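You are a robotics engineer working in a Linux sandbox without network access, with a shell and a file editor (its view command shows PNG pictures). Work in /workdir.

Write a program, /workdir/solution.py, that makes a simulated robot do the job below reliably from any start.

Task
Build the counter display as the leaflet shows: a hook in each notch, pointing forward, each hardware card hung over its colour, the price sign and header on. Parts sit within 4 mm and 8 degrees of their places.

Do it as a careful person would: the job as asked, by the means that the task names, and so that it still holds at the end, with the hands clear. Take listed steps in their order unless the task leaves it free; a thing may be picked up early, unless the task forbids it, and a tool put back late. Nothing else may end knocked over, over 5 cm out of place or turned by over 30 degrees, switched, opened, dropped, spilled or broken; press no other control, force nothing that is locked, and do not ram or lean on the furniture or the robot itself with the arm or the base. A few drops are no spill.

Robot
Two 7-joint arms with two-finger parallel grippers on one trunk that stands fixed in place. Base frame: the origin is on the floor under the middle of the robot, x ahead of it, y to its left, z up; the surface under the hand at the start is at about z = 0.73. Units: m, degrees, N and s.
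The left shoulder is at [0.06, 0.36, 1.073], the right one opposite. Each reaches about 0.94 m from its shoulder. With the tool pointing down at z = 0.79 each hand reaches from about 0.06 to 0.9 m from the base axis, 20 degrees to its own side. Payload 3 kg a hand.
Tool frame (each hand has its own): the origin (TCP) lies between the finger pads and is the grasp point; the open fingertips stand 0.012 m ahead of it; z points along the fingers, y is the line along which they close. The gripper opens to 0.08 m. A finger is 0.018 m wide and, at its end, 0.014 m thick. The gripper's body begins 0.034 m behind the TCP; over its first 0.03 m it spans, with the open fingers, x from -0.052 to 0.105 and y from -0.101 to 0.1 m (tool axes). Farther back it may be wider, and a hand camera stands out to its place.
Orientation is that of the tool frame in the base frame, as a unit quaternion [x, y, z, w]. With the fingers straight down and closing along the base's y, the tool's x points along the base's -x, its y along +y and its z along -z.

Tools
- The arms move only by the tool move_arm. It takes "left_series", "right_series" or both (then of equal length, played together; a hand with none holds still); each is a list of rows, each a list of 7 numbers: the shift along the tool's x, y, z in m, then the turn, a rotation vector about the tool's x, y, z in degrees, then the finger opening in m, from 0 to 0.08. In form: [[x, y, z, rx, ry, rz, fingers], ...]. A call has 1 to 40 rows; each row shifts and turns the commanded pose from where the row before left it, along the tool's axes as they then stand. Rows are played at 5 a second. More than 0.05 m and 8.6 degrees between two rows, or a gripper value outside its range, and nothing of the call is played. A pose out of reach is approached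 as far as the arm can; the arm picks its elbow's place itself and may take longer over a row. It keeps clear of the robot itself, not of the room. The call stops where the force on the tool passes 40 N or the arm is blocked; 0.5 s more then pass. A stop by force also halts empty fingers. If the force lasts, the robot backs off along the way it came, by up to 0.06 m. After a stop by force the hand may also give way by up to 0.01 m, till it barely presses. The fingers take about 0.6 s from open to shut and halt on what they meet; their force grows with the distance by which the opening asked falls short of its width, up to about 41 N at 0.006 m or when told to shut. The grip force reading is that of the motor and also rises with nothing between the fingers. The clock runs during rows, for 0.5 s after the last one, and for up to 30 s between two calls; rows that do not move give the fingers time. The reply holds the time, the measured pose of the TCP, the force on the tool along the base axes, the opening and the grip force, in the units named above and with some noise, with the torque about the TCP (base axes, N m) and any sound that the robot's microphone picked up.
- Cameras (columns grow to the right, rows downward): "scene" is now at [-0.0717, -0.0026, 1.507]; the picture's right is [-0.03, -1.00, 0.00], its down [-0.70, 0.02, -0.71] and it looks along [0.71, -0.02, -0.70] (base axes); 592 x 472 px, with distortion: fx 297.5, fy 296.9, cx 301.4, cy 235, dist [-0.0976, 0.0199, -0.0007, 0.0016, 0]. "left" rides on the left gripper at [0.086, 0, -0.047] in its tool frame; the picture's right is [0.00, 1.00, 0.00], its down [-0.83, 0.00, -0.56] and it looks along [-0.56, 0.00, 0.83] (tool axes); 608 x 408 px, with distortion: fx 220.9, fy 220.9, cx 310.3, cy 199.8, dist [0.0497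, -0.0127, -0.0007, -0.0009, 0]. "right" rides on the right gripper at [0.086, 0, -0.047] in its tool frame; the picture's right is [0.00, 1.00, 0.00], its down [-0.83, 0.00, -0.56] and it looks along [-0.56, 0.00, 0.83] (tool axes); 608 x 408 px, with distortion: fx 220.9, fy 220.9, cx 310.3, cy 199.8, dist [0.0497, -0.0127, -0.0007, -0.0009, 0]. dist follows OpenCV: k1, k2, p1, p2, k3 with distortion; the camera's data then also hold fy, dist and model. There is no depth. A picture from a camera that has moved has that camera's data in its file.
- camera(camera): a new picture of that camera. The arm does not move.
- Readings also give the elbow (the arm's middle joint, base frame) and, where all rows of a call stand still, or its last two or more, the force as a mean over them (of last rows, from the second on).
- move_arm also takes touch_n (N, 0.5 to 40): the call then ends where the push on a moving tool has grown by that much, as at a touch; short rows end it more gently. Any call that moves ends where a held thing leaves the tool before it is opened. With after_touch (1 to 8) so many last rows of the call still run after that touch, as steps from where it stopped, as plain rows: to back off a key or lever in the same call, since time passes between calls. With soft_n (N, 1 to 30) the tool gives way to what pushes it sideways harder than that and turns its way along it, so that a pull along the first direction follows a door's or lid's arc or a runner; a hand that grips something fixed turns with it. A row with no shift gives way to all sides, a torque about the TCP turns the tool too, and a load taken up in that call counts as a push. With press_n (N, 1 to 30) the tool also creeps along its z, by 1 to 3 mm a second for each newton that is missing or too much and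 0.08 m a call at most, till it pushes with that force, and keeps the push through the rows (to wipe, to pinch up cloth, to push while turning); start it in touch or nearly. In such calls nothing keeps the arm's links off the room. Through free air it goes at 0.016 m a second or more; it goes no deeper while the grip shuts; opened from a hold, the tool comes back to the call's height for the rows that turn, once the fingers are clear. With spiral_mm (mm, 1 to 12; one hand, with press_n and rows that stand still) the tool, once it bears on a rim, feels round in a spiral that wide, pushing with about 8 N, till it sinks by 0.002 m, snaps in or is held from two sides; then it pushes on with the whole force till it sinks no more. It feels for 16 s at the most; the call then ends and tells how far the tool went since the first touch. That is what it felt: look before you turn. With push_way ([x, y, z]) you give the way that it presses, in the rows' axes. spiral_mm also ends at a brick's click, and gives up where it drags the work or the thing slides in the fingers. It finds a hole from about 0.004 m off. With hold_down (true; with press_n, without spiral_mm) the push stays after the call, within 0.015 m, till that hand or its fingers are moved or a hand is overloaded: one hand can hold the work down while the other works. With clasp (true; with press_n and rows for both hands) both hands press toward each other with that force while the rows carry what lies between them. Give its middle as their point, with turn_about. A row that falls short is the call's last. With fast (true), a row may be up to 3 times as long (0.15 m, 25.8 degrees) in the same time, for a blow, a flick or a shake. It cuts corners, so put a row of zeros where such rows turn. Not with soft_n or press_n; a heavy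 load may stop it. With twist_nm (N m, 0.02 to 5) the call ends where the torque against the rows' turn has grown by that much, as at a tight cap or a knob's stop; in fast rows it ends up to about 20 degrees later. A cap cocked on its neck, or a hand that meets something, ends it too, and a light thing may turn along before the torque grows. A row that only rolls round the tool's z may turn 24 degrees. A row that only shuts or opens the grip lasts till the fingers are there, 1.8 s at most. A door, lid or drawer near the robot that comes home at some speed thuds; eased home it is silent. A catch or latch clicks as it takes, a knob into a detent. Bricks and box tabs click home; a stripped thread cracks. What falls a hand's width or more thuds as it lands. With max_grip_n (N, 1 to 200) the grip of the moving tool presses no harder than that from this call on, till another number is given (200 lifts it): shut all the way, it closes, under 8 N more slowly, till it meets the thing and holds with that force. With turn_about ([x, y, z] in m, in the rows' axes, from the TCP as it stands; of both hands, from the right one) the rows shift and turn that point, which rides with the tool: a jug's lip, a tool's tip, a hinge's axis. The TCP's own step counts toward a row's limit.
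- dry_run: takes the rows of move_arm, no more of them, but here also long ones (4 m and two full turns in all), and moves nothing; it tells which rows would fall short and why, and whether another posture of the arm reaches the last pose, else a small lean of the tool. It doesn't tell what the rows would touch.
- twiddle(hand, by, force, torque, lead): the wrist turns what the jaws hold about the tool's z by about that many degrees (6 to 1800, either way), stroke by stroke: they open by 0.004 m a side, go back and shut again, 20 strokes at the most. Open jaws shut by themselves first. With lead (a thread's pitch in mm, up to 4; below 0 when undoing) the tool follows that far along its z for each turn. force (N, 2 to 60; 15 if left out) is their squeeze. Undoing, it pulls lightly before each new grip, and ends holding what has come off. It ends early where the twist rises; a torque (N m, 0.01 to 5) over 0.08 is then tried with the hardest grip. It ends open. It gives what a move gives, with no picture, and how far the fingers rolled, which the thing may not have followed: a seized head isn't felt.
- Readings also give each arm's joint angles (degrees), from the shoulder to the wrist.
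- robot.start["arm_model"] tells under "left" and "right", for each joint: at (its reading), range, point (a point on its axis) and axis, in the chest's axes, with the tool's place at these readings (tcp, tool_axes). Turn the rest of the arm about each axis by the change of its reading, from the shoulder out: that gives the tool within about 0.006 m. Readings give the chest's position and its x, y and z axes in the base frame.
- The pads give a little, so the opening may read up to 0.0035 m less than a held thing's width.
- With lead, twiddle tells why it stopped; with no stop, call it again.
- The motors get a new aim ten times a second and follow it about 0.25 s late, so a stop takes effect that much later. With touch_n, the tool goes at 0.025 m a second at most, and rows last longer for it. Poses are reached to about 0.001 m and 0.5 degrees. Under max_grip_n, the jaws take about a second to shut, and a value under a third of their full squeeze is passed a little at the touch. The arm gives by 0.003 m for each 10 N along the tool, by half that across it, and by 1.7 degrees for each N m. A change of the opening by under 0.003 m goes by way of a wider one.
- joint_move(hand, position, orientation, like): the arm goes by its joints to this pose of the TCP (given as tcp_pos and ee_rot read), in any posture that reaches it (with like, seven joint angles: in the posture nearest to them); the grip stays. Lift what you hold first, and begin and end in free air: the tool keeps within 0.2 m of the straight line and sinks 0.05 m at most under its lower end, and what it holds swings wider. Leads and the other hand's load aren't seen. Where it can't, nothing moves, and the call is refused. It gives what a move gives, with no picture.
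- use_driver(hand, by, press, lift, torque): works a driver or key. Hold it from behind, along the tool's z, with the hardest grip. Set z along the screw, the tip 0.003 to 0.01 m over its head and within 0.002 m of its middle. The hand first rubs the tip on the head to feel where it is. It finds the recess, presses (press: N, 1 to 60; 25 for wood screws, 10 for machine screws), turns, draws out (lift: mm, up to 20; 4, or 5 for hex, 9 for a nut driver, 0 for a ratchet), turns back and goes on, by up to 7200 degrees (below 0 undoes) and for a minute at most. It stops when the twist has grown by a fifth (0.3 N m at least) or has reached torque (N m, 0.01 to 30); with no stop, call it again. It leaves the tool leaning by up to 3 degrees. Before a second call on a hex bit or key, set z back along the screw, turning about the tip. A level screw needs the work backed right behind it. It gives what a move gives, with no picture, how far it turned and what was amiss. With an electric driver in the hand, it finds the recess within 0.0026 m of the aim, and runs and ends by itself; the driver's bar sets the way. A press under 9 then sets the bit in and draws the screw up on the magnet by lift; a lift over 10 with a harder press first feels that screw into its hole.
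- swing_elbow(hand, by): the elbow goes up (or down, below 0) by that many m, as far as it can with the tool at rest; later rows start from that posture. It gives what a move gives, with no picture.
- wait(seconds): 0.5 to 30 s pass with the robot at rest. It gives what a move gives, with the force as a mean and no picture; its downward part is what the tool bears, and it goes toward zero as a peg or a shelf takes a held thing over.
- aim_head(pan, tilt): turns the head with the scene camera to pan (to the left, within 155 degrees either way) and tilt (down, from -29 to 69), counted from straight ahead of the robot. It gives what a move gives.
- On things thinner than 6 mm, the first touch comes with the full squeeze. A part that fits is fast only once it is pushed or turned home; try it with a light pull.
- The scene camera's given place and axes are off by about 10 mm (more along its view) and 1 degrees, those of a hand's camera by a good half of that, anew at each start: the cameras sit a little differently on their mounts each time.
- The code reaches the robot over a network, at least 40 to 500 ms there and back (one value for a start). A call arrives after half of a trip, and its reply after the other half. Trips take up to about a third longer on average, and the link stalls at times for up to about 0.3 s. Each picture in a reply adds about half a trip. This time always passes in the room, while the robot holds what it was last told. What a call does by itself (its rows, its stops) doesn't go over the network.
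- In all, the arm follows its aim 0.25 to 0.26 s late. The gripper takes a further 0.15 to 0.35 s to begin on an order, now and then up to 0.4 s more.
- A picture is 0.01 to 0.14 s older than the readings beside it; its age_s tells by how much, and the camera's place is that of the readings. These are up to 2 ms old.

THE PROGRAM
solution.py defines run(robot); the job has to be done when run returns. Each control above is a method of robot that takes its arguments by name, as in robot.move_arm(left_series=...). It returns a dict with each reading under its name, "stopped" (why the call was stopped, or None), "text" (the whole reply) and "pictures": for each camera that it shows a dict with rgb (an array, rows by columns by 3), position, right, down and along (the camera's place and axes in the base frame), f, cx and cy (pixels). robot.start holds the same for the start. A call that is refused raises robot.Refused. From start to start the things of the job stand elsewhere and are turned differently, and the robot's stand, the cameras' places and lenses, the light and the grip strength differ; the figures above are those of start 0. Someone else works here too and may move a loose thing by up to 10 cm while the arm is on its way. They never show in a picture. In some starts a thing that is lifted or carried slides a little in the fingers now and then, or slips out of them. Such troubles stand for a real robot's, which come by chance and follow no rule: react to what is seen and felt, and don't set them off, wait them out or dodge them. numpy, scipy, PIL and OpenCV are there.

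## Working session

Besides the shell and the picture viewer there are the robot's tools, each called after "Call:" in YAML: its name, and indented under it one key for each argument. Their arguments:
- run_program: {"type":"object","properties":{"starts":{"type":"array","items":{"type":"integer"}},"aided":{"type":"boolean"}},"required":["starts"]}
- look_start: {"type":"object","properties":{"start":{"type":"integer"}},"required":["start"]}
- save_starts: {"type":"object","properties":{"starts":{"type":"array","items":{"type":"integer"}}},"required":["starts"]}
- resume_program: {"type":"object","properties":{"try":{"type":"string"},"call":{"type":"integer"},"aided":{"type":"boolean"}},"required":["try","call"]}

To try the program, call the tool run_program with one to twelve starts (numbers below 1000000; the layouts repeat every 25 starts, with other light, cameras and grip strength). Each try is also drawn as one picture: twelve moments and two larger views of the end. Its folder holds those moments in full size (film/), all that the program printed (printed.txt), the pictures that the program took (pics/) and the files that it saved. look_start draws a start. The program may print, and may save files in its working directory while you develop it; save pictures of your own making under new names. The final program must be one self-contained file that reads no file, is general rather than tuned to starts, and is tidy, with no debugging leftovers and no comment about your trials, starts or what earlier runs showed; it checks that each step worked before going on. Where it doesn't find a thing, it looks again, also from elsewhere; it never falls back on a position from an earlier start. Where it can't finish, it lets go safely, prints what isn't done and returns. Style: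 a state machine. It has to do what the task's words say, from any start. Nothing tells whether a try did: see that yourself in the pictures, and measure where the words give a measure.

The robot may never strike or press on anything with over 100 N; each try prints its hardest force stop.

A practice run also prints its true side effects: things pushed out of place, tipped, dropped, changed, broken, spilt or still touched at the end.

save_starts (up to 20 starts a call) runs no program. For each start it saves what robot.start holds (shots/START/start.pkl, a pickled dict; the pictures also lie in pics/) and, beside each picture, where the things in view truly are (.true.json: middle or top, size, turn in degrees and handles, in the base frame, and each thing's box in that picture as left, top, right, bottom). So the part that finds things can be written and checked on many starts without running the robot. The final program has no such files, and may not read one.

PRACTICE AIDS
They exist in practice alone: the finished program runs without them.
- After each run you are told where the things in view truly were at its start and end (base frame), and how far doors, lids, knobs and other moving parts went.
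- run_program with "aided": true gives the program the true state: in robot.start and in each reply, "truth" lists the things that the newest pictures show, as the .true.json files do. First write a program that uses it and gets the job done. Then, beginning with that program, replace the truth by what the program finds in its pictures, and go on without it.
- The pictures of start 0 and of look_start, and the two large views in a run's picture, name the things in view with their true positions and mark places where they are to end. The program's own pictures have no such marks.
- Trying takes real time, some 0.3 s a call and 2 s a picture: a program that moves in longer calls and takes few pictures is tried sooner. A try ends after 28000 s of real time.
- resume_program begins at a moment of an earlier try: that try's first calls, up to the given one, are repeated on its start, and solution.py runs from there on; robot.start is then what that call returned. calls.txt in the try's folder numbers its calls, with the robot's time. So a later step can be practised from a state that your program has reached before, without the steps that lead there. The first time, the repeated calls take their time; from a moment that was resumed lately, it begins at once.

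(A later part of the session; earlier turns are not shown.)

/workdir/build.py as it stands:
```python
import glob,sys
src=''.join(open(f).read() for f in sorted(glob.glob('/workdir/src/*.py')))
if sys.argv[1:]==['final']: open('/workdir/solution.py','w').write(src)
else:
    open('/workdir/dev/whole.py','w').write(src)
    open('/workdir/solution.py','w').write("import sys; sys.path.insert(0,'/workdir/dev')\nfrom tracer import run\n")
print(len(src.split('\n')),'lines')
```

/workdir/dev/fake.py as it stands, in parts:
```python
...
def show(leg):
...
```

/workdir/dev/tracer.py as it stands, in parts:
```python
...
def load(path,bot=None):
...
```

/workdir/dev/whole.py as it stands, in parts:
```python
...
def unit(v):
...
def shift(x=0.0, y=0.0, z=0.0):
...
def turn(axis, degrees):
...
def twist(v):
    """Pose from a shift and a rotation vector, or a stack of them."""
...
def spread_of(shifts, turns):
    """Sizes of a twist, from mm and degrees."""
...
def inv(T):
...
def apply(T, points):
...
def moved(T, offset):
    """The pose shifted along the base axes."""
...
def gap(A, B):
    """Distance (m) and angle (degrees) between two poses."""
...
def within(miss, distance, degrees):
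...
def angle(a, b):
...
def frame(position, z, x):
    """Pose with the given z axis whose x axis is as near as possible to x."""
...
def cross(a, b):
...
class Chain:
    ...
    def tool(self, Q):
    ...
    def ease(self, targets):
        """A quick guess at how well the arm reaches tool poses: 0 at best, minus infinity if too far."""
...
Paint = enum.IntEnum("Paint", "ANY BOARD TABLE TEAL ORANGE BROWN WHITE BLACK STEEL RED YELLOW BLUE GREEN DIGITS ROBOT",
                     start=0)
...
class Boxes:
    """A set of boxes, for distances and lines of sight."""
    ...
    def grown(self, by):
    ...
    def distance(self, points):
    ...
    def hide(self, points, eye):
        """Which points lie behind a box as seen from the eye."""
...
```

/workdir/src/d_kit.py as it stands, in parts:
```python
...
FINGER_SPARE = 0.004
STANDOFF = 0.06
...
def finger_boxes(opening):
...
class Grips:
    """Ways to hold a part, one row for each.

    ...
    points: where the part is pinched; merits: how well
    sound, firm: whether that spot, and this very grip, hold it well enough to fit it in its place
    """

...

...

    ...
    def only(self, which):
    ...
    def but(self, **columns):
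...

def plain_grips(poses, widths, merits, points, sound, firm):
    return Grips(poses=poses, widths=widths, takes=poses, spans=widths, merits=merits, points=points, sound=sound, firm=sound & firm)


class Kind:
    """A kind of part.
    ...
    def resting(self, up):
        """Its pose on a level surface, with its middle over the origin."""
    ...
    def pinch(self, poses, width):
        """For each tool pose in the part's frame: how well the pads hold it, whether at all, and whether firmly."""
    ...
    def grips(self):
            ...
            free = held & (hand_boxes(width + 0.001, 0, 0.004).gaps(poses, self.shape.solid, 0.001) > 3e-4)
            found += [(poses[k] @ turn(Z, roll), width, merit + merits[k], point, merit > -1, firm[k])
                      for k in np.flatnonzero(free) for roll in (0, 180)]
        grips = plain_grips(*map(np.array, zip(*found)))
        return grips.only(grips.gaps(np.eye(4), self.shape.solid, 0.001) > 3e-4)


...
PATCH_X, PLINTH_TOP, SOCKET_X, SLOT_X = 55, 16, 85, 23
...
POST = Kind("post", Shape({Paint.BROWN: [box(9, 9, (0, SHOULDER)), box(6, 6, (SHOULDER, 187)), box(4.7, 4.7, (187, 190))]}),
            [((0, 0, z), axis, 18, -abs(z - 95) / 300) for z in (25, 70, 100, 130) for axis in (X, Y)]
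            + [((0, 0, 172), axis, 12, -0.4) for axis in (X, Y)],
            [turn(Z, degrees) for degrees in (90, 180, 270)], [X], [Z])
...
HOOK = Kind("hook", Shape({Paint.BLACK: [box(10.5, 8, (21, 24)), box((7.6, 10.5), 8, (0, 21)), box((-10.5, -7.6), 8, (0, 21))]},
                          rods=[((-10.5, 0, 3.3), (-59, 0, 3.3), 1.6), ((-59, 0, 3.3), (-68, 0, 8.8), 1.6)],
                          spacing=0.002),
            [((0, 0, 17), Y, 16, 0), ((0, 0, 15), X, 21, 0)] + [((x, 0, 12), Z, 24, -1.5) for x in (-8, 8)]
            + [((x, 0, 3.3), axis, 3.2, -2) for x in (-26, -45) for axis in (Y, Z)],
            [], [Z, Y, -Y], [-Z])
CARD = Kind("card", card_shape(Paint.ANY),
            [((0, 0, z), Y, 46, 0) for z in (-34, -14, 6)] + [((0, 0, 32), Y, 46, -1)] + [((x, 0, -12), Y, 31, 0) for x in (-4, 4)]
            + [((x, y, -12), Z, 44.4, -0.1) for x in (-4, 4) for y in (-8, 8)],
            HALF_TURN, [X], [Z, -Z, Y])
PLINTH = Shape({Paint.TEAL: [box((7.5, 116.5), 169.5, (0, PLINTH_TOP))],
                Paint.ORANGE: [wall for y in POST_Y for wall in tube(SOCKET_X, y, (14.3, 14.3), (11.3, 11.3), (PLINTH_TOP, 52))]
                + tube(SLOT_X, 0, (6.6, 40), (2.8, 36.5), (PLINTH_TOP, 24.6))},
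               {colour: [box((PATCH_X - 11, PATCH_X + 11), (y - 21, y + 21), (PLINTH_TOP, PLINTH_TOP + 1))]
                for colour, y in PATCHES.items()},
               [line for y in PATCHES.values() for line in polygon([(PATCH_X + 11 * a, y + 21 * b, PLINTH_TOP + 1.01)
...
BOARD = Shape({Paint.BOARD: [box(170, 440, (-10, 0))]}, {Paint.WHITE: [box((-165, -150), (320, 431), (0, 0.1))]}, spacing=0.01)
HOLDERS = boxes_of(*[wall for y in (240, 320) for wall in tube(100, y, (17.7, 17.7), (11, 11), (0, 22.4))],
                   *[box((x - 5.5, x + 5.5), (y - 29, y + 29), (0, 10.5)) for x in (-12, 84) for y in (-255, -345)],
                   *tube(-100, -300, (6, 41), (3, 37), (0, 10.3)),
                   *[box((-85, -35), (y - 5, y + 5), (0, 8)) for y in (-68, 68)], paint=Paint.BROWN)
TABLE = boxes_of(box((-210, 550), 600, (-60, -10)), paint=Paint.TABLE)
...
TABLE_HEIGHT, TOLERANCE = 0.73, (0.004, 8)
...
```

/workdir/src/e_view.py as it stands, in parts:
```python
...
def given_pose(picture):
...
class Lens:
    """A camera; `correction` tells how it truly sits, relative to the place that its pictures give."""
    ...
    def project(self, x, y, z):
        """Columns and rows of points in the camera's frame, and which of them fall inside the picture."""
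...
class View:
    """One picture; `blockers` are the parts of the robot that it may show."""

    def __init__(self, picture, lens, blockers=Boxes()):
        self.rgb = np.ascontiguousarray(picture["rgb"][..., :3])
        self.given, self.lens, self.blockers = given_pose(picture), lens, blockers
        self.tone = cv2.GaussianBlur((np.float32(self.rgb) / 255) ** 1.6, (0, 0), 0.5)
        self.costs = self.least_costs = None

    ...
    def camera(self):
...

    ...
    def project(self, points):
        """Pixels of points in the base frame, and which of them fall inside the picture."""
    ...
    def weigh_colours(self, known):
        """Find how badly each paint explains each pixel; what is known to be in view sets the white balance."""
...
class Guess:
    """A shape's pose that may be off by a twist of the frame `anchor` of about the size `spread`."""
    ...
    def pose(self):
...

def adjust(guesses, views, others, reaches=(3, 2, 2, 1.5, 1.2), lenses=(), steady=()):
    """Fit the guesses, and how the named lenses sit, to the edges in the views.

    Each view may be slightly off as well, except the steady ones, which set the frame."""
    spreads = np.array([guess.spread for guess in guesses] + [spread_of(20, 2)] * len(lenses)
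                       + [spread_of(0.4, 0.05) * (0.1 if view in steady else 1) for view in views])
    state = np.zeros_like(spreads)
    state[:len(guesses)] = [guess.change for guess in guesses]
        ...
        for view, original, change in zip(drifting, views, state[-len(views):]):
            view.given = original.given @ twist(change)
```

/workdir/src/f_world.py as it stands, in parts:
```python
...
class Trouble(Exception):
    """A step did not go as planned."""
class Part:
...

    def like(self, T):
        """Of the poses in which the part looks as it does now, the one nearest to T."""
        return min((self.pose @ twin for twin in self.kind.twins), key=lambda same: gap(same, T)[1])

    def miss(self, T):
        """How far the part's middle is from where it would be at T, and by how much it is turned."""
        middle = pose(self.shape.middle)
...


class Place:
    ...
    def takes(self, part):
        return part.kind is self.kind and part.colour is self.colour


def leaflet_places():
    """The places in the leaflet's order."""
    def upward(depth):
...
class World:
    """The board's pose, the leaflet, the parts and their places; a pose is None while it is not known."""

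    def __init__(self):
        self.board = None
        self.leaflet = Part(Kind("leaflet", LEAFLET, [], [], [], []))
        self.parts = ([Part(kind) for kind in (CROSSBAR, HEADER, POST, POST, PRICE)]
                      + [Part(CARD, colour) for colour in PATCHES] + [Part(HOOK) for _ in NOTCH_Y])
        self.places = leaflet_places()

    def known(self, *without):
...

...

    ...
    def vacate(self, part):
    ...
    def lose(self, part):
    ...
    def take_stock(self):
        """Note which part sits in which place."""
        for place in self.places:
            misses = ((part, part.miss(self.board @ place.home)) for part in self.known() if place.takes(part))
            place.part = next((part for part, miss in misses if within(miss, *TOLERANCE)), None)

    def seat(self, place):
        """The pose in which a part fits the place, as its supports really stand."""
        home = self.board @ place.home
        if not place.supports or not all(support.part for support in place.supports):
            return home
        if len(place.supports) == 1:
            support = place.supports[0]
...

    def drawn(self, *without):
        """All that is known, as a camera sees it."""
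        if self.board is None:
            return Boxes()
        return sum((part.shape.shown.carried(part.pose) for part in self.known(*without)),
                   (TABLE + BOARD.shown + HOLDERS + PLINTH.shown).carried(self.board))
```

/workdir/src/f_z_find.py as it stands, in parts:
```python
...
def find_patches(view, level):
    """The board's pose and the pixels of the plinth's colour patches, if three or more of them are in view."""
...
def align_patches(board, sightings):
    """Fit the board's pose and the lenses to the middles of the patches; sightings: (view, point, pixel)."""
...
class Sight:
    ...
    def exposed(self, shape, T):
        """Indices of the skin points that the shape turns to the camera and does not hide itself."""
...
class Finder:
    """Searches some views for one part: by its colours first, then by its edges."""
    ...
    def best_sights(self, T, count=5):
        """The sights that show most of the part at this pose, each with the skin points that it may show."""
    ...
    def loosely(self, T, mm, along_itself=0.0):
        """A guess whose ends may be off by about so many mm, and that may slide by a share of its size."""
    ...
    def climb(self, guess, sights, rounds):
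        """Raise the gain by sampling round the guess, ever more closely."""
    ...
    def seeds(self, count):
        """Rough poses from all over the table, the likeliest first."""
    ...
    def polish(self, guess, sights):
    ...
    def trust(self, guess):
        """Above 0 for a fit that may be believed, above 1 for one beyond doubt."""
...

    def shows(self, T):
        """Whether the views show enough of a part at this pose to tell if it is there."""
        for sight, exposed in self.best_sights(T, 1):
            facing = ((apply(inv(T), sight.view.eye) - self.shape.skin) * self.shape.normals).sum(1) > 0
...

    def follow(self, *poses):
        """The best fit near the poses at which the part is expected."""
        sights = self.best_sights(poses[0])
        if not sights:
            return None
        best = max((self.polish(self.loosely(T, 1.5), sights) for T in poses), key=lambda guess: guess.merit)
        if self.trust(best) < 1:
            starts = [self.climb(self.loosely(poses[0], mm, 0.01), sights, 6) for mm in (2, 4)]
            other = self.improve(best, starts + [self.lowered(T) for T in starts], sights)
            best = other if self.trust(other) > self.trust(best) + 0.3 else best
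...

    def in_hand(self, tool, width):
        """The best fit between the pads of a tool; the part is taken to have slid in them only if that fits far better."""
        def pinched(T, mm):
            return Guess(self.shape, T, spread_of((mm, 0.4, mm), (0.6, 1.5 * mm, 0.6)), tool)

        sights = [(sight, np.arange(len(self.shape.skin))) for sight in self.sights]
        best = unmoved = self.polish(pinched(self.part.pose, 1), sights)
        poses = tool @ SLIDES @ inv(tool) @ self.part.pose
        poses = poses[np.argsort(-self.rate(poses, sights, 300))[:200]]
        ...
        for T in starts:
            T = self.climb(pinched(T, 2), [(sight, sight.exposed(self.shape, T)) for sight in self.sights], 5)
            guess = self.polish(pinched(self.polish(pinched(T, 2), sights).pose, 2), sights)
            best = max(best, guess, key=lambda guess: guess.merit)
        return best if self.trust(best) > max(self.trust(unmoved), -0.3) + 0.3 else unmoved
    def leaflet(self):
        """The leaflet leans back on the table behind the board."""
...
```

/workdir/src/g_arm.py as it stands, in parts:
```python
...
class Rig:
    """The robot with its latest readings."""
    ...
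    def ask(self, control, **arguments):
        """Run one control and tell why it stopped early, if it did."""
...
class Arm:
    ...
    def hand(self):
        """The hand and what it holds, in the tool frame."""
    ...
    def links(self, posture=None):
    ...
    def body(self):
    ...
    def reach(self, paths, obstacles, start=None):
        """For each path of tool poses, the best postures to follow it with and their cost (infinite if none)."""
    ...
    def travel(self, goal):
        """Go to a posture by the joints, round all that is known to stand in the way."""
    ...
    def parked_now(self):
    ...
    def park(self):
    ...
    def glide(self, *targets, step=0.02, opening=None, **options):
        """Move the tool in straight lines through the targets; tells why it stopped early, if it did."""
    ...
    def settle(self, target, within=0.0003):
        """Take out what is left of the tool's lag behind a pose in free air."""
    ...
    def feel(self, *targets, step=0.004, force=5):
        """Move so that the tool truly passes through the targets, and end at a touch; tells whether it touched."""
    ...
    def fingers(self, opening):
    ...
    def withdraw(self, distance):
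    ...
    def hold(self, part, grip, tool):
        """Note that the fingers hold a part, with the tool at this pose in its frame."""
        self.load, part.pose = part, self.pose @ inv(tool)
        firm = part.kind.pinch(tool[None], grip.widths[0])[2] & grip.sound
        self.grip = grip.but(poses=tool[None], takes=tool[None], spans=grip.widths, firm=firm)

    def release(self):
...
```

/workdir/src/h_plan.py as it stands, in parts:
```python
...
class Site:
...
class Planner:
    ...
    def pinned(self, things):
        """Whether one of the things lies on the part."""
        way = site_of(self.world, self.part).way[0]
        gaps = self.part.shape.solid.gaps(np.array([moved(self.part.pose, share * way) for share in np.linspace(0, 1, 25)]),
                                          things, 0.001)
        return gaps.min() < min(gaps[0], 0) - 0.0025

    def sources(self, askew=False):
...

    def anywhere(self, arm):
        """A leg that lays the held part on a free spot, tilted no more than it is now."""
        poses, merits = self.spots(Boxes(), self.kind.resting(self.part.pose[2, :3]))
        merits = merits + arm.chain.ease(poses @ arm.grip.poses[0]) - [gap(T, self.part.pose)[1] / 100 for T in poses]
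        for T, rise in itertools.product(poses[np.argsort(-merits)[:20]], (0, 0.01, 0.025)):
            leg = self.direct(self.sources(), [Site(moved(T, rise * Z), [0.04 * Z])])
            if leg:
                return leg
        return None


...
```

```bash
cd /workdir && cut -c1-200 runs/011_start10/printed.txt | sed -n 18,250p | grep -v "follow\|call" | head -150; grep -n "hook" runs/011_start10/printed.txt | grep "lost\|none" | head -3 | cut -c1-200
```

```text
    hand #92 trust -0.5 g/a 0.0 a 1035 e 0.39/278 d 2.7 slid [-4.2  0.1  3.  -0.  -0.8 -0. ] err [-0.5 -1.4 -4.3] (yaw -90.0 tilt 0)
  carry #92 t=181
    hand #94 trust 0.0 g/a 2.7 a 771 e 0.40/253 d 2.9 slid [-17.1   0.7   8.8  -0.4   0.7  -0.4] err [  0.7  -2.1 -18.8] (yaw -90.0 tilt 1)
  carry #94 t=184
    hand #96 trust 0.2 g/a 2.2 a 768 e 0.43/242 d 3.2 slid [-0.   0.2 -0.1  0.   0.2 -0.2] err [  0.8  -2.  -18.1] (yaw -89.0 tilt 2)
  fit #96 t=186
    seat [ 0.   0.5  1.5 -0.1 -0.2  0. ]
    hand #101 trust 0.2 g/a 3.4 a 775 e 0.43/243 d 3.2 slid [ 0.4  0.2 -0.2  0.1  0.1 -0.2] err [  0.2  -2.2 -18. ] (yaw -89.0 tilt 2)
    seat [ 0.1  0.2  1.7 -0.2 -0.3  0.1]
    touch #105 short [-1.8  0.2 20. ] F [0.8 0.  1.2] [-3. -3. -1.]
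    hand #111 trust 0.2 g/a 2.7 a 770 e 0.44/242 d 3.1 slid [-0.2 -0.1  0.1  0.2 -0.2 -0.1] err [  0.4  -2.3 -18.3] (yaw -90.0 tilt 2)
    seat [-0.1  0.6  1.6 -0.2 -0.3  0. ]
    hand #121 trust -0.6 g/a 2.1 a 653 e 0.30/246 d 3.2 slid [-1.1 -0.1 -0.4 -0.1  1.9  0. ] err [  1.4  -1.2 -18.5] (yaw -90.0 tilt 1)
    seat [-0.1  0.3  1.7 -0.2 -0.2  0.1]
    hand #131 trust 0.0 g/a 3.6 a 769 e 0.41/242 d 2.8 slid [ 0.1 -0.  -0.2 -0.   0.2  0.1] err [  0.2  -1.4 -18.2] (yaw -90.0 tilt 1)
    seat [-0.3  0.2  1.8 -0.2 -0.2  0.1]
    touch #135 short [-1.1 -0.1 20. ] F [ 0.8 -0.1  0.7] [-4. -4.  3.]
    hand #141 trust 0.1 g/a 1.8 a 943 e 0.42/270 d 2.9 slid [10.7 -0.2 -5.7  0.   0.1  0. ] err [ 0.4 -1.9 -6.1] (yaw -90.0 tilt 1)
  carry #142 t=249
    hand #144 trust -0.2 g/a 3.4 a 738 e 0.38/219 d 3.0 slid [-13.2   0.3   7.2  -0.    0.1  -0. ] err [  0.4  -2.  -20.5] (yaw -90.0 tilt 1)
  fit #144 t=250
    seat [-0.1 -0.2  1.8 -0.2 -0.2  0. ]
    hand #149 trust 0.2 g/a 2.9 a 810 e 0.43/249 d 2.7 slid [-7.6  0.1  4.5  0.   0.1 -0.1] err [  1.   -2.  -14.8] (yaw -90.0 tilt 1)
  carry #150 t=257
    hand #152 trust -0.3 g/a 2.6 a 802 e 0.36/228 d 3.0 slid [-0.7 -0.1  0.2  0.   0.  -0.4] err [  0.2  -2.4 -15.1] (yaw -90.0 tilt 1)
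  fit #152 t=258
    seat [ 0.1  0.5  2.1 -0.2 -0.2  0.1]
    hand #155 trust -0.1 g/a 3.3 a 810 e 0.39/229 d 3.0 slid [-0.4  0.1 -0.1 -0.   0.1 -0.3] err [  0.1  -2.  -15.6] (yaw -90.0 tilt 1)
    seat [-0.1  0.2  1.9 -0.3 -0.1  0.1]
  verify #158 t=273
    placed [-0.   0.2 -0.3 -0.2  0.2 -0. ]
LEG left post: post[ 99 320  96] w18 left (tilt 45 az -1 cam +0.7) -> left post (tilt 45 az -0 cam +0.7) real 417 cpu 60
  approach #159 t=273
    hand #173 trust -0.6 g/a 1.3 a 3042 e 0.28/479 d 2.1 slid [-11.9   0.1   2.5   0.2  -2.6   0. ] err [-9.1 -0.3 -9.6] (yaw -90.0 tilt 1)
  carry #173 t=291
    hand #176 trust 0.3 g/a 1.6 a 4032 e 0.43/617 d 1.3 slid [ 0.3  0.3 -0.5 -0.1 -0.2  0.3] err [-0.2 -1.2  2.5] (yaw -90.0 tilt 0)
  fit #176 t=294
    seat [-1.   0.1  0.3  0.  -0.1  0. ]
    hand #181 trust 0.3 g/a 1.8 a 4064 e 0.43/617 d 1.2 slid [ 0.1  0.2  0.1 -0.1  0.2  0.3] err [-0.4 -0.6  1.7] (yaw -90.0 tilt 1)
    seat [-0.5  0.5  1.1  0.1 -0.3  0. ]
    touch #184 short [-1.5 -0.6  4.5] F [1.1 0.6 1.4] [ 4.  0. -3.]
  verify #186 t=312
the post sits badly and is taken again
    placed [-1.1  1.   1.2  0.4 -0.  -0.5]
LEG left post: post[ 84 151 112] w18 left (tilt 45 az -0 cam +0.7) -> left post (tilt 45 az -0 cam +0.7) real 482 cpu 62
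  approach #190 t=316
    hand #203 trust 0.2 g/a 1.7 a 3862 e 0.41/617 d 1.2 slid [ 1.4  0.2 -0.3  0.3 -0.3  0.3] err [ 0.  -0.7  2. ] (yaw -90.0 tilt 1)
  carry #203 t=333
    hand #205 trust 0.1 g/a 1.6 a 3839 e 0.39/615 d 1.2 slid [-0.2  0.1 -0.2  0.   0.   0.1] err [-0.4 -0.4  1. ] (yaw -90.0 tilt 0)
  fit #205 t=334
    seat [-0.3  0.7  2.1  0.2 -0.5 -0. ]
    hand #210 trust 0.2 g/a 1.9 a 3864 e 0.41/617 d 1.2 slid [ 0.2  0.1  0.1  0.  -0.  -0. ] err [-0.8  0.3  2.1] (yaw -90.0 tilt 0)
    seat [-0.4  0.6  2.5  0.3 -0.5  0. ]
    touch #214 short [-2.1 -0.5  9.6] F [ 1.3  1.2 -1.4] [10. -6. -2.]
    hand #220 trust 0.9 g/a 1.9 a 3989 e 0.52/578 d 1.1 slid [0.1 0.1 0.1 0.2 0.6 0.4] err [-0.2  0.1  1.6] (yaw -90.0 tilt 1)
    seat [-0.3  0.8  2.2  0.3 -0.5  0. ]
    touch #224 short [0.7 0.4 3.7] F [0.  0.7 0.3] [ 5. -1.  5.]
  verify #226 t=367
the post sits badly and is taken again
    placed [-0.6  0.6  2.   0.1 -0.2  0.4]
LEG left post: post[ 84 151 113] w18 left (tilt 60 az 0 cam +0.9) -> left post (tilt 60 az -0 cam +0.9) real 573 cpu 65
  approach #230 t=372
    hand #244 trust -0.1 g/a 2.9 a 2838 e 0.36/496 d 2.0 slid [-4.6  0.5  2.5 -0.2  1.4 -0.2] err [ 1.  -0.7 -3.3] (yaw -90.0 tilt 0)
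  carry #244 t=390
    hand #246 trust 0.5 g/a 1.9 a 3201 e 0.46/573 d 1.3 slid [ 0.3 -0.   0.7  0.   1.3  0.4] err [1.1 0.5 1.2] (yaw -90.0 tilt 0)
  fit #246 t=391
    seat [-0.6  1.   1.6  0.2 -0.3  0. ]
    hand #251 trust -0.3 g/a 3.1 a 2910 e 0.33/568 d 1.8 slid [-2.9  0.2  4.1 -0.1  3.2 -0.2] err [ 5.3 -0.6 -3.8] (yaw -90.0 tilt 1)
    seat [-0.7  0.5  2.   0.2 -0.4  0. ]
    touch #255 short [ 0.8 -0.9 35.5] F [ 0.2  1.1 -0.1] [ 5. -1.  0.]
    hand #261 trust 0.7 g/a 2.1 a 3251 e 0.49/570 d 1.3 slid [-0.3  0.1 -1.1 -0.  -0.6  0. ] err [-0.3 -0.4  1. ] (yaw -90.0 tilt 0)
    seat [-0.9  0.7  1.8  0.2 -0.5  0. ]
    touch #265 short [-0.2 -0.1  3.6] F [0.5 1.1 0.7] [ 6. -6. -2.]
  verify #267 t=420
    placed [-1.2  0.2  1.2  0.1 -0.1 -0.2]
LEG price sign: price sign[-100 -300   21] w4 right (tilt 15 az 90 cam -0.3) -> price sign (tilt 15 az 90 cam -0.3) real 648 cpu 66
  approach #268 t=420
    hand #283 trust 1.0 g/a 2.6 a 2041 e 0.54/330 d 1.4 slid [-1.1 -0.4 -0.8 -0.5 -0.2 -0.1] err [ 0.5 -0.6  1.9] (yaw -90.0 tilt 0)
  carry #283 t=442
    hand #286 trust 2.2 g/a 2.7 a 2143 e 0.74/333 d 1.0 slid [0.7 0.2 0.2 0.5 0.2 0.1] err [ 0.1 -1.1  1.7] (yaw -90.0 tilt 1)
  fit #286 t=446
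    seat [-0.1 -0.2 -0.1 -0.1  0.4 -0.1]
    hand #289 trust 2.0 g/a 2.9 a 2118 e 0.71/335 d 1.1 slid [-0.5  0.2 -0.  -0.1 -0.2 -0.1] err [0.2 0.1 1.8] (yaw -90.0 tilt 1)
    seat [-0.1  0.1  0.3 -0.1  0.4 -0. ]
    touch #293 short [ 0.5  0.9 12. ] F [-0.9 -0.3  1.5] [4. 4. 3.]
    hand #299 trust 2.1 g/a 3.0 a 2129 e 0.73/332 d 1.0 slid [-0.7  0.2 -0.7  0.2  0.4 -0. ] err [0.1 0.  2. ] (yaw -91.0 tilt 1)
    seat [-0.4  0.5  0.7 -0.2  0.3  0. ]
    touch #303 short [-0.5 -0.1  5.1] F [0.2 1.  0.4] [ 3.  1. -1.]
  verify #305 t=469
    placed [-1.1  0.4  1.2 -2.8  1.2  0.5]
LEG crossbar: crossbar[-61   0  21] w24 right (tilt 15 az 94 cam -0.3) -> crossbar (tilt 15 az 90 cam -0.3) real 705 cpu 68
  approach #306 t=469
    hand #320 trust 0.9 g/a 2.9 a 6819 e 0.51/910 d 1.0 slid [ 0.8 -0.  -0.7 -0.1  0.2  0.2] err [ 0.4 -1.7  0.2] (yaw -90.0 tilt 1)
  carry #320 t=487
    hand #324 trust 1.1 g/a 2.1 a 6755 e 0.55/906 d 1.0 slid [-0.5 -0.   0.5 -0.  -0.4  0. ] err [ 0.8 -0.7  1.4] (yaw -90.0 tilt 1)
  fit #324 t=494
    seat [-0.1  0.1 -0.   0.  -0.   0.1]
    hand #329 trust 1.2 g/a 2.4 a 6748 e 0.56/915 d 1.0 slid [ 0.1  0.2 -0.2  0.  -0.1  0.1] err [ 0.1 -0.1  1.3] (yaw -90.0 tilt 0)
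    seat [-0.2 -0.2 -0.   0.  -0.   0.1]
    touch #333 short [ 1.  -0.3  5.4] F [-1.5  0.3  0.2] [-13.   0.   1.]
  verify #335 t=514
    placed [ 0.5 -0.5  0.2 -0.3 -0.3  0. ]
LEG hook over green: hook[-158  296   12] w21 right (tilt 15 az -30 cam -0.3) -> hook over green (tilt 15 az 89 cam -0.3) real 773 cpu 73
  approach #336 t=514
    hand #351 trust -0.1 g/a 1.5 a 4613 e 0.35/855 d 0.9 slid [ 12.    0.1  -8.    1.3 -12.5   1. ] err [-11.7   5.1   8.3] (yaw 152.0 tilt 2)
  carry #351 t=537
    hand #355 trust -0.3 g/a 1.0 a 4142 e 0.32/837 d 0.9 slid [10.9  0.3 -5.9  0.8 -7.6  1. ] err [ -0.2 -11.6   5. ] (yaw -90.0 tilt 4)
  fit #355 t=544
    seat [ 0.8 -0.9  1.  -0.3 -0.3  0. ]
    hand #360 trust -0.5 g/a 1.1 a 4038 e 0.28/828 d 1.0 slid [10.   0.2 -5.1  0.1 -7.   1.1] err [ -0.5 -11.4   5. ] (yaw -90.0 tilt 4)
    seat [ 0.8 -0.5  1.  -0.1 -0.2  0. ]
  verify #366 t=560
    placed [ 0.2 -2.1  1.6  2.6  0.1  1.1]
LEG hook over blue: hook[-89 311  12] w16 left (tilt 0 az 88 cam -0.0) -> [-120.  275.   12.] (tilt 0 az -143 cam -0.0) real 829 cpu 77
  approach #367 t=560
    hand #379 trust 1.4 g/a 4.1 a 3943 e 0.60/496 d 1.0 slid [-0.1  0.5 -0.9  0.   0.4 -0. ] err [-0.8  0.1  1.4] (yaw -15.0 tilt 0)
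  carry #379 t=582
    hand #381 trust 1.6 g/a 4.7 a 3921 e 0.63/497 d 1.0 slid [-0.5  0.1 -0.3  0.3 -1.5 -0.3] err [0.2 0.1 1.6] (yaw -180.0 tilt 0)
  set_down #381 t=586
    touch #383 short [ 0.7 -1.  13. ] F [-0.3 -0.8  0.1] [-1.  0.  3.]
  verify #385 t=595
LEG hook over blue: hook[-119  274   12] w21 right (tilt 30 az -0 cam +0.5) -> hook over blue (tilt 30 az 90 cam +0.5) real 877 cpu 79
  approach #386 t=595
    hand #400 trust 0.5 g/a 3.3 a 2898 e 0.46/428 d 0.9 slid [ 0.3  0.7 -0.9 -1.4 -0.1  0.5] err [-0.5 -1.6  2.2] (yaw 179.0 tilt 0)
  carry #400 t=618
    hand #408 trust 0.1 g/a 2.5 a 3111 e 0.39/432 d 1.2 slid [ 2.1  0.1 -1.8  0.7 -2.7  0.4] err [1.  0.7 5. ] (yaw -89.0 tilt 1)
  RE-ROUTE hook over blue: hook[ 57 -34 231] w21 right (tilt 30 az 93 cam +0.5) -> [-150.  300.   12.] (tilt 33 az 1 cam +0.5) real 914 cpu 81
  carry #408 t=628
    hand #416 trust 0.7 g/a 2.5 a 2951 e 0.49/436 d 0.9 slid [-2.   0.1  2.4 -0.5  2.6 -0.6] err [ 0.3 -1.8  2.2] (yaw -179.0 tilt 3)
  carry #416 t=638
    hand #418 trust 1.0 g/a 2.9 a 2937 e 0.55/428 d 0.9 slid [-0.2 -0.1 -0.2 -0.3  0.1  0.1] err [-0.1 -1.9  1.6] (yaw -179.0 tilt 1)
  set_down #418 t=640
    touch #420 short [ 0.1 -0.3 13.2] F [ 0.  -0.5 -0.5] [ 0. -3. -1.]
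  verify #422 t=648
LEG hook over blue: hook[-149  300   12] w21 right (tilt 30 az 1 cam +0.5) -> hook over blue (tilt 30 az 90 cam +0.5) real 947 cpu 84
  approach #423 t=648
    hand #435 trust 0.2 g/a 2.6 a 3010 e 0.41/446 d 0.9 slid [ 1.4  0.7 -0.6 -0.5  0.1  0.2] err [-0.4 -1.4  2. ] (yaw -179.0 tilt 0)
  carry #435 t=664
    hand #443 trust 0.2 g/a 2.8 a 3011 e 0.42/421 d 1.0 slid [-0.9 -0.7  0.4 -0.4 -0.5  0.2] err [ 0.5 -1.7  1.4] (yaw -90.0 tilt 0)
  fit #443 t=673
    seat [-0.5 -0.5  0.6 -0.2 -0.   0.2]
    hand #448 trust -0.1 g/a 2.9 a 3009 e 0.37/421 d 1.0 slid [ 0.8 -0.1 -1.2 -0.6 -0.7 -0.4] err [ 0.1 -1.7  2.1] (yaw -89.0 tilt 0)
    seat [-0.  -0.5  1.5 -0.3  0.1  0.2]
  verify #454 t=688
    placed [-0.7 -1.   2.  -1.1  0.8 -0.2]
LEG hook over yellow: hook[-60 495   2] w21 left (tilt 30 az 150 cam +0.5) -> hook over yellow (tilt 30 az -90 cam +0.5) real 1008 cpu 86
  approach #455 t=688
    hand #466 trust 1.4 g/a 3.1 a 2531 e 0.61/417 d 0.9 slid [-0.3  0.2 -0.6  0.3  1.2  0.3] err [-0.2 -0.6  0.8] (yaw 151.0 tilt 0)
  carry #466 t=707
    hand #469 trust 1.1 g/a 3.4 a 2875 e 0.56/447 d 1.1 slid [ 5.6  0.3 -2.   0.7 -2.5  0.8] err [ 0.3 -3.   5.2] (yaw -90.0 tilt 1)
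279:    search hook 5 views none lost 
289:    search hook 14 views none lost 
290:    search hook 14 views none lost 
```

```bash
cd /workdir && cut -c1-200 runs/011_start19/printed.txt | sed -n 230,330p | grep -v "follow"; grep -n "w 0\.\|w -0" runs/011_*/moves.txt | head -5 | cut -c1-260
```

```text
   ! call 415 move_arm stopped in row 5 (right hand): the force on the tool changed by as much as was asked; the commanded  []
    touch #415 short [-0.  -0.7 12.9] F [-0.1  0.1 -0.3] [3. 1. 1.]
  verify #417 t=790
LEG hook over yellow: hook[-59 199  14] w21 right (tilt 17 az 1 cam -0.3) -> hook over yellow (tilt 15 az 91 cam -0.3) real 1083 cpu 128
  approach #418 t=790
    hand #431 trust 0.2 g/a 2.9 a 3129 e 0.40/644 d 0.9 slid [ 0.9 -0.3 -1.2  0.7 -1.8  0.7] err [-1.2 -0.9  1.9] (yaw -178.0 tilt 0)
  carry #431 t=811
    hand #435 trust 0.1 g/a 1.4 a 3836 e 0.39/816 d 0.9 slid [ 8.6  0.5 -4.4  1.1  1.5  0.7] err [  0.2 -10.    3.3] (yaw -90.0 tilt 2)
  carry #435 t=818
    hand #437 trust -0.1 g/a 1.1 a 3909 e 0.35/835 d 0.9 slid [ 0.8  0.4 -0.8  0.   1.1  0.5] err [  0.7 -12.    3.7] (yaw -89.0 tilt 1)
  fit #437 t=820
    seat [ 1.   0.1  1.6 -0.  -0.1  0. ]
    hand #442 trust 0.1 g/a 1.3 a 4172 e 0.39/754 d 0.9 slid [ -0.4  -0.2  -1.2  -0.7 -15.    1. ] err [ 0.8 -8.5  2.7] (yaw -89.0 tilt 1)
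  RE-ROUTE hook over yellow: hook[ 55  33 228] w21 right (tilt 1 az -156 cam +0.0) -> [-120.  225.   12.] (tilt 1 az -155 cam +0.0) real 1138 cpu 131
  carry #443 t=828
    hand #447 trust 0.2 g/a 2.0 a 3560 e 0.40/703 d 0.8 slid [-5.2 -0.1  4.1 -0.1  3.7 -1.5] err [ 1.3 -2.9  2.4] (yaw -88.0 tilt 15)
  carry #447 t=835
    hand #449 trust 0.1 g/a 1.9 a 3522 e 0.39/680 d 0.9 slid [-0.7 -0.3 -0.5 -0.6 -0.3 -0.7] err [ 0.8 -2.2  2.1] (yaw -89.0 tilt 11)
  set_down #449 t=837
   ! call 451 move_arm stopped in row 4 (right hand): the force on the tool changed by as much as was asked; the commanded  []
    touch #451 short [ 0.  -0.4 15. ] F [-0.6 -0.7 -0.6] [ 0. -5. -1.]
  verify #453 t=847
LEG hook over yellow: hook[-120  224   13] w21 right (tilt 16 az 91 cam -0.3) -> hook over yellow (tilt 15 az 90 cam -0.3) real 1168 cpu 132
  approach #454 t=847
    hand #466 trust 0.0 g/a 2.1 a 2854 e 0.38/661 d 0.9 slid [-0.3 -0.3  0.2  0.2  0.7  0.1] err [ 0.8 -1.4  2.2] (yaw -91.0 tilt 0)
  carry #466 t=864
    hand #469 trust 0.1 g/a 1.2 a 4010 e 0.39/845 d 0.8 slid [ 1.7  0.2 -2.5  0.4 42.6  1.4] err [ 0.8 -9.4  5.5] (yaw -90.0 tilt 2)
  RE-ROUTE hook over yellow: hook[ 57  26 231] w21 right (tilt 15 az 91 cam -0.3) -> [-90. 225.  14.] (tilt 15 az 92 cam -0.3) real 1193 cpu 134
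  carry #469 t=869
    hand #473 trust -0.5 g/a 1.5 a 3928 e 0.30/838 d 0.8 slid [ 0.4  0.2 -0.7  0.9 -1.1  0.5] err [ 0.8 -9.5  4.3] (yaw -89.0 tilt 2)
  set_down #473 t=874
   ! call 475 move_arm stopped in row 5 (right hand): the force on the tool changed by as much as was asked; the commanded  []
    touch #475 short [-0.1 -0.3 14.5] F [ 0.3 -0.2 -0.2] [ 2.  3. -2.]
  verify #477 t=884
LEG hook over yellow: hook[-90 230  15] w21 left (tilt 42 az -88 cam +0.7) -> [-105.  250.   12.] (tilt 30 az 30 cam -0.5) real 1214 cpu 136
  approach #478 t=884
LEG hook over yellow: hook[-91 234  12] w21 right (tilt 15 az 91 cam -0.3) -> hook over yellow (tilt 15 az 90 cam -0.3) real 1228 cpu 137
  approach #486 t=900
LEG hook over yellow: hook[-90 231  13] w21 right (tilt 13 az 93 cam -0.2) -> hook over yellow (tilt 15 az 90 cam -0.3) real 1241 cpu 138
  approach #493 t=914
    hand #505 trust 0.2 g/a 2.1 a 2688 e 0.41/629 d 0.9 slid [-1.8 -0.3  0.8  0.3  0.3 -0.2] err [ 0.4 -0.3  2. ] (yaw -84.0 tilt 0)
  carry #505 t=930
    hand #509 trust -0.1 g/a 1.6 a 3204 e 0.35/769 d 1.0 slid [ 5.3  0.  -3.3  0.3  6.8  0.3] err [ 0.7 -7.   4.2] (yaw -89.0 tilt 2)
  fit #509 t=936
    seat [ 0.8  0.4  1.4  0.1 -0.1  0. ]
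    hand #514 trust -0.1 g/a 2.0 a 3352 e 0.36/731 d 0.9 slid [-0.2  0.  -1.   0.1 35.9  1.8] err [ 0.9 -3.5  2.1] (yaw -89.0 tilt 2)
    seat [ 0.7  0.6  0.9  0.1 -0.1  0. ]
  verify #520 t=954
    placed [ 1.1  0.1  1.1  3.6 -1.4  0. ]
LEG hook over red: hook[202 338   6] w16 left (tilt 22 az 3 cam +0.4) -> [-30. 250.  12.] (tilt 30 az 60 cam +0.5) real 1301 cpu 140
  approach #521 t=954
LEG hook over red: hook[204 339  12] w16 left (tilt 30 az 5 cam +0.5) -> [-30. 250.  12.] (tilt 30 az 60 cam +0.5) real 1312 cpu 141
  approach #525 t=964
    hand #537 trust 1.8 g/a 4.4 a 3159 e 0.67/439 d 1.1 slid [ 0.4  0.6  0.2  1.  -6.   0.7] err [-0.7 -0.4  1.7] (yaw 94.0 tilt 9)
  carry #537 t=980
    hand #541 trust 1.9 g/a 4.2 a 3224 e 0.68/374 d 0.9 slid [ 1.9 -0.3  0.3 -0.  -0.9 -0.3] err [0.5 0.5 2.4] (yaw 150.0 tilt 1)
  set_down #541 t=988
   ! call 543 move_arm stopped in row 4 (left hand): the force on the tool changed by as much as was asked; the commanded p []
    touch #543 short [ 0.3  1.6 14. ] F [ 0.4 -0.5  0.6] [0. 0. 3.]
  verify #545 t=998
LEG hook over red: hook[-30 251  12] w21 right (tilt 30 az -31 cam +0.5) -> hook over red (tilt 30 az 90 cam +0.5) real 1359 cpu 142
  approach #546 t=998
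    hand #560 trust 1.2 g/a 3.7 a 3087 e 0.58/451 d 0.9 slid [ 1.3 -0.  -0.7 -0.5 -1.   0.2] err [ 0.7 -0.6  0.8] (yaw 150.0 tilt 0)
  carry #560 t=1020
    hand #566 trust 0.2 g/a 3.2 a 3009 e 0.42/428 d 1.0 slid [-2.7  0.1  0.7  0.1  0.  -0.6] err [ 0.9 -1.5  0.6] (yaw -89.0 tilt 1)
  carry #566 t=1030
    hand #568 trust 0.2 g/a 3.1 a 3019 e 0.42/426 d 1.0 slid [ 1.3  0.2 -0.9  0.  -0.2 -0. ] err [ 1.  -1.2  0. ] (yaw -90.0 tilt 1)
  fit #568 t=1032
    seat [ 0.6 -0.1  1.1 -0.1 -0.   0. ]
    hand #573 trust 0.1 g/a 3.3 a 3006 e 0.41/420 d 1.0 slid [-0.3 -0.1  0.3  0.3 -0.4  0.3] err [ 1.  -0.9  0.9] (yaw -90.0 tilt 1)
    seat [ 0.6 -0.2  1.  -0.3  0.   0. ]
  verify #579 t=1050
    placed [ 0.9  0.1  2.4 -0.9  0.1 -0.8]
LEG red card: red card[-125 -214    7] w46 right (tilt 15 az -163 cam -0.3) -> red card (tilt 75 az -1 cam +1.0) real 1431 cpu 145
  approach #580 t=1050
LEG red card: red card[-125 -211    8] w46 right (tilt 15 az -164 cam -0.3) -> red card (tilt 75 az -1 cam +1.0) real 1443 cpu 145
  approach #585 t=1062
```

```bash
cd /workdir && cp -r src /tmp/src_bak7 && python - <<'EOF'
import re
def sub(path, old, new, count=1):
    s=open(path).read()
    assert s.count(old)>=1, (path, old[:60])
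    assert count!=1 or s.count(old)==1, (path, 'multiple', old[:60])
    open(path,'w').write(s.replace(old,new))

# ---- views
sub('src/e_view.py','''    """One picture; `blockers` are the parts of the robot that it may show."""

    def __init__(self, picture, lens, blockers=Boxes()):
        self.rgb = np.ascontiguousarray(picture["rgb"][..., :3])
        self.given, self.lens, self.blockers = given_pose(picture), lens, blockers
''','''    """One picture; `blockers` are the parts of the robot that it may show, `play` scales how far its pose may be off."""

    def __init__(self, picture, lens, blockers):
        self.rgb = np.ascontiguousarray(picture["rgb"][..., :3])
        self.given, self.lens, self.blockers, self.play = given_pose(picture), lens, blockers, 1.0
''')
sub('src/e_view.py','''def adjust(guesses, views, others, reaches=(3, 2, 2, 1.5, 1.2), lenses=(), steady=()):
    """Fit the guesses, and how the named lenses sit, to the edges in the views.

    Each view may be slightly off as well, except the steady ones, which set the frame."""
    spreads = np.array([guess.spread for guess in guesses] + [spread_of(20, 2)] * len(lenses)
                       + [spread_of(0.4, 0.05) * (0.1 if view in steady else 1) for view in views])
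''','''def pinched(shape, T, tool, mm):
    """A guess at a shape that may have slid between the pads of a tool by about so many mm."""
    return Guess(shape, T, spread_of((mm, 0.4, mm), (0.6, 1.5 * mm, 0.6)), tool)


def adjust(guesses, views, others, reaches=(3, 2, 2, 1.5, 1.2), lenses=()):
    """Fit the guesses, and how the named lenses sit, to the edges in the views.

    Each view may be slightly off as well; gives copies of them that are set right."""
    spreads = np.array([guess.spread for guess in guesses] + [spread_of(20, 2)] * len(lenses)
                       + [spread_of(0.4, 0.05) * view.play for view in views])
''')
sub('src/e_view.py','''            view.given = original.given @ twist(change)
''','''            view.given = original.given @ twist(change)
    return drifting
''')

# ---- finder
sub('src/f_z_find.py','''        def pinched(T, mm):
            return Guess(self.shape, T, spread_of((mm, 0.4, mm), (0.6, 1.5 * mm, 0.6)), tool)

        sights = [(sight, np.arange(len(self.shape.skin))) for sight in self.sights]
        best = unmoved = self.polish(pinched(self.part.pose, 1), sights)
''','''        near = functools.partial(pinched, self.shape, tool=tool)
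        sights = [(sight, np.arange(len(self.shape.skin))) for sight in self.sights]
        best = unmoved = self.polish(near(self.part.pose, mm=1), sights)
''')
sub('src/f_z_find.py','''            T = self.climb(pinched(T, 2), [(sight, sight.exposed(self.shape, T)) for sight in self.sights], 5)
            guess = self.polish(pinched(self.polish(pinched(T, 2), sights).pose, 2), sights)
''','''            T = self.climb(near(T, mm=2), [(sight, sight.exposed(self.shape, T)) for sight in self.sights], 5)
            guess = self.polish(near(self.polish(near(T, mm=2), sights).pose, mm=2), sights)
''')
sub('src/f_z_find.py','''    def follow(self, *poses):
        """The best fit near the poses at which the part is expected."""
        sights = self.best_sights(poses[0])
        if not sights:
            return None
        best = max((self.polish(self.loosely(T, 1.5), sights) for T in poses), key=lambda guess: guess.merit)
        if self.trust(best) < 1:
            starts = [self.climb(self.loosely(poses[0], mm, 0.01), sights, 6) for mm in (2, 4)]
''','''    def follow(self, *other_poses):
        """The best fit near the part's pose or near the other poses at which it may be."""
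        sights = self.best_sights(self.part.pose)
        if not sights:
            return None
        best = max((self.polish(self.loosely(T, 1.5), sights) for T in (self.part.pose, *other_poses)),
                   key=lambda guess: guess.merit)
        if self.trust(best) < 1:
            starts = [self.climb(self.loosely(self.part.pose, mm, 0.01), sights, 6) for mm in (2, 4)]
''')
sub('src/f_z_find.py','''    def shows(self, T):
        """Whether the views show enough of a part at this pose to tell if it is there."""
        for sight''','''    def shows(self):
        """Whether the views show enough of where the part is thought to be to tell if it is there."""
        T = self.part.pose
        for sight''')

# ---- world
sub('src/f_world.py','''    def like(self, T):
''','''    def marks(self, T=None):
        """Some points strewn over the part, where it is or else at T."""
        return apply(self.pose if T is None else T, self.shape.skin[:30])

    def like(self, T):
''')
sub('src/f_world.py','''    """The board's pose, the leaflet, the parts and their places; a pose is None while it is not known."""

    def __init__(self):
        self.board = None
''','''    """The board's pose, the leaflet, the parts and their places; a pose is None while it is not known.

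    `plinth` is the board's pose again, as the hand that works at the display has last measured it."""

    def __init__(self):
        self.board = self.plinth = None
''')
sub('src/f_world.py','''        """Note which part sits in which place."""
        for place in self.places:
            misses = ((part, part.miss(self.board @ place.home)) for part in self.known() if place.takes(part))
            place.part = next((part for part, miss in misses if within(miss, *TOLERANCE)), None)

    def seat(self, place):
        """The pose in which a part fits the place, as its supports really stand."""
        home = self.board @ place.home
        if not place.supports or not all(support.part for support in place.supports):
            return home
''','''        """Note which part sits in which place; one that has been found to sit well has the benefit of the doubt."""
        for place in self.places:
            seat = self.seat(place)
            place.part = next((part for part in self.known() if place.carried() and place.takes(part)
                               and within(part.miss(seat), *np.multiply(TOLERANCE, 1.5 if part is place.part else 0.9))), None)

    def seat(self, place):
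        """The pose in which a part fits the place, as its supports really stand."""
        home = self.plinth @ place.home
        if not place.supports or not place.carried():
            return home
''')
sub('src/f_world.py','''        return part.kind is self.kind and part.colour is self.colour
''','''        return part.kind is self.kind and part.colour is self.colour

    def carried(self):
        return all(support.part for support in self.supports)
''')
sub('src/f_world.py','''    def drawn(self, *without):
        """All that is known, as a camera sees it."""
        if self.board is None:
            return Boxes()
        return sum((part.shape.shown.carried(part.pose) for part in self.known(*without)),
                   (TABLE + BOARD.shown + HOLDERS + PLINTH.shown).carried(self.board))
''','''    def shown(self, *without):
        """The leaflet and the parts, as a camera sees them."""
        return sum((part.shape.shown.carried(part.pose) for part in self.known(*without)), Boxes())

    def drawn(self, *without):
        """All that is known, as a camera sees it."""
        if self.board is None:
            return Boxes()
        return (TABLE + BOARD.shown + HOLDERS + PLINTH.shown).carried(self.board) + self.shown(*without)
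''')

# ---- arm
sub('src/g_arm.py','''        firm = part.kind.pinch(tool[None], grip.widths[0])[2] & grip.sound
        self.grip = grip.but(poses=tool[None], takes=tool[None], spans=grip.widths, firm=firm)
''','''        self.grip = grip.but(poses=tool[None], takes=tool[None], spans=grip.widths)
''')
sub('src/d_kit.py','''    sound, firm: whether that spot, and this very grip, hold it well enough to fit it in its place
''','''    firm: whether it is held well enough to be fitted in its place
''')
sub('src/d_kit.py','''def plain_grips(poses, widths, merits, points, sound, firm):
    return Grips(poses=poses, widths=widths, takes=poses, spans=widths, merits=merits, points=points, sound=sound, firm=sound & firm)


''','')
sub('src/d_kit.py','''            found += [(poses[k] @ turn(Z, roll), width, merit + merits[k], point, merit > -1, firm[k])
                      for k in np.flatnonzero(free) for roll in (0, 180)]
        grips = plain_grips(*map(np.array, zip(*found)))
''','''            found += [(poses[k] @ turn(Z, roll), width, merit + merits[k], point, firm[k] and merit > -1)
                      for k in np.flatnonzero(free) for roll in (0, 180)]
        poses, widths, merits, points, firm = map(np.array, zip(*found))
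        grips = Grips(poses=poses, widths=widths, takes=poses, spans=widths, merits=merits, points=points, firm=firm)
''')

# ---- planner
sub('src/h_plan.py','''        """Whether one of the things lies on the part."""
        way = site_of(self.world, self.part).way[0]
        gaps = self.part.shape.solid.gaps(np.array([moved(self.part.pose, share * way) for share in np.linspace(0, 1, 25)]),
                                          things, 0.001)
        return gaps.min() < min(gaps[0], 0) - 0.0025
''','''        """Whether one of the things lies on the part or hangs on its rod."""
        way, solid = site_of(self.world, self.part).way[0], self.part.shape.solid
        poses = np.array([moved(self.part.pose, share * way) for share in np.linspace(0, 1, 25)])
        gaps = solid.gaps(poses, things, 0.001)
        return gaps.min() < min(gaps[0], 0) - 0.0025 or solid.only(solid.paints == Paint.STEEL).gaps(poses[:1], things, 0)[0] < -0.007
''')
sub('src/h_plan.py','''    def anywhere(self, arm):
        """A leg that lays the held part on a free spot, tilted no more than it is now."""
        poses, merits = self.spots(Boxes(), self.kind.resting(self.part.pose[2, :3]))
        merits = merits + arm.chain.ease(poses @ arm.grip.poses[0]) - [gap(T, self.part.pose)[1] / 100 for T in poses]
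        for T, rise in itertools.product(poses[np.argsort(-merits)[:20]], (0, 0.01, 0.025)):
            leg = self.direct(self.sources(), [Site(moved(T, rise * Z), [0.04 * Z])])
            if leg:
                return leg
        return None
''','''    def onward(self, site):
        """A leg that brings the held part to the site; a spot on the board may be missed by a little in height."""
        sites = [site] if site.place else [Site(moved(site.pose, rise * Z), site.way) for rise in (0, 0.003, 0.006)]
        return next(filter(None, (self.direct(self.sources(), [site]) for site in sites)), None)

    def anywhere(self):
        """A leg that lays the held part on a free spot: in a stable way if the hand allows, or else tilted as it is now."""
        (arm, grip, _), = self.sources()
        stable = itertools.product((0, 0.003, 0.006, 0.012), self.kind.stable)
        for rise, rest in (*stable, *itertools.product((0, 0.01, 0.025), [self.kind.resting(self.part.pose[2, :3])])):
            poses, merits = self.spots(Boxes(), rest)
            poses = moved(poses, rise * Z)
            merits = merits + arm.chain.ease(poses @ grip.poses[0]) - [gap(T, self.part.pose)[1] / 100 for T in poses]
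            legs = (self.direct(self.sources(), [Site(T, [0.04 * Z])]) for T in poses[np.argsort(-merits)[:20]])
            leg = next(filter(None, legs), None)
            if leg:
                return leg
        return None
''')
EOF
cat > src/i_eyes.py <<'EOF'


# ---------------------------------------------------------------- looking

# Where the left camera stands, what it looks at (mm, in the board's frame) and where its picture's down points.
HIGH_VIEWS = [((-250, 400, 310), (-90, 380, 0), X), ((-30, 330, 300), (20, 100, 0), -Y), ((110, 400, 330), (110, 380, 0), -X),
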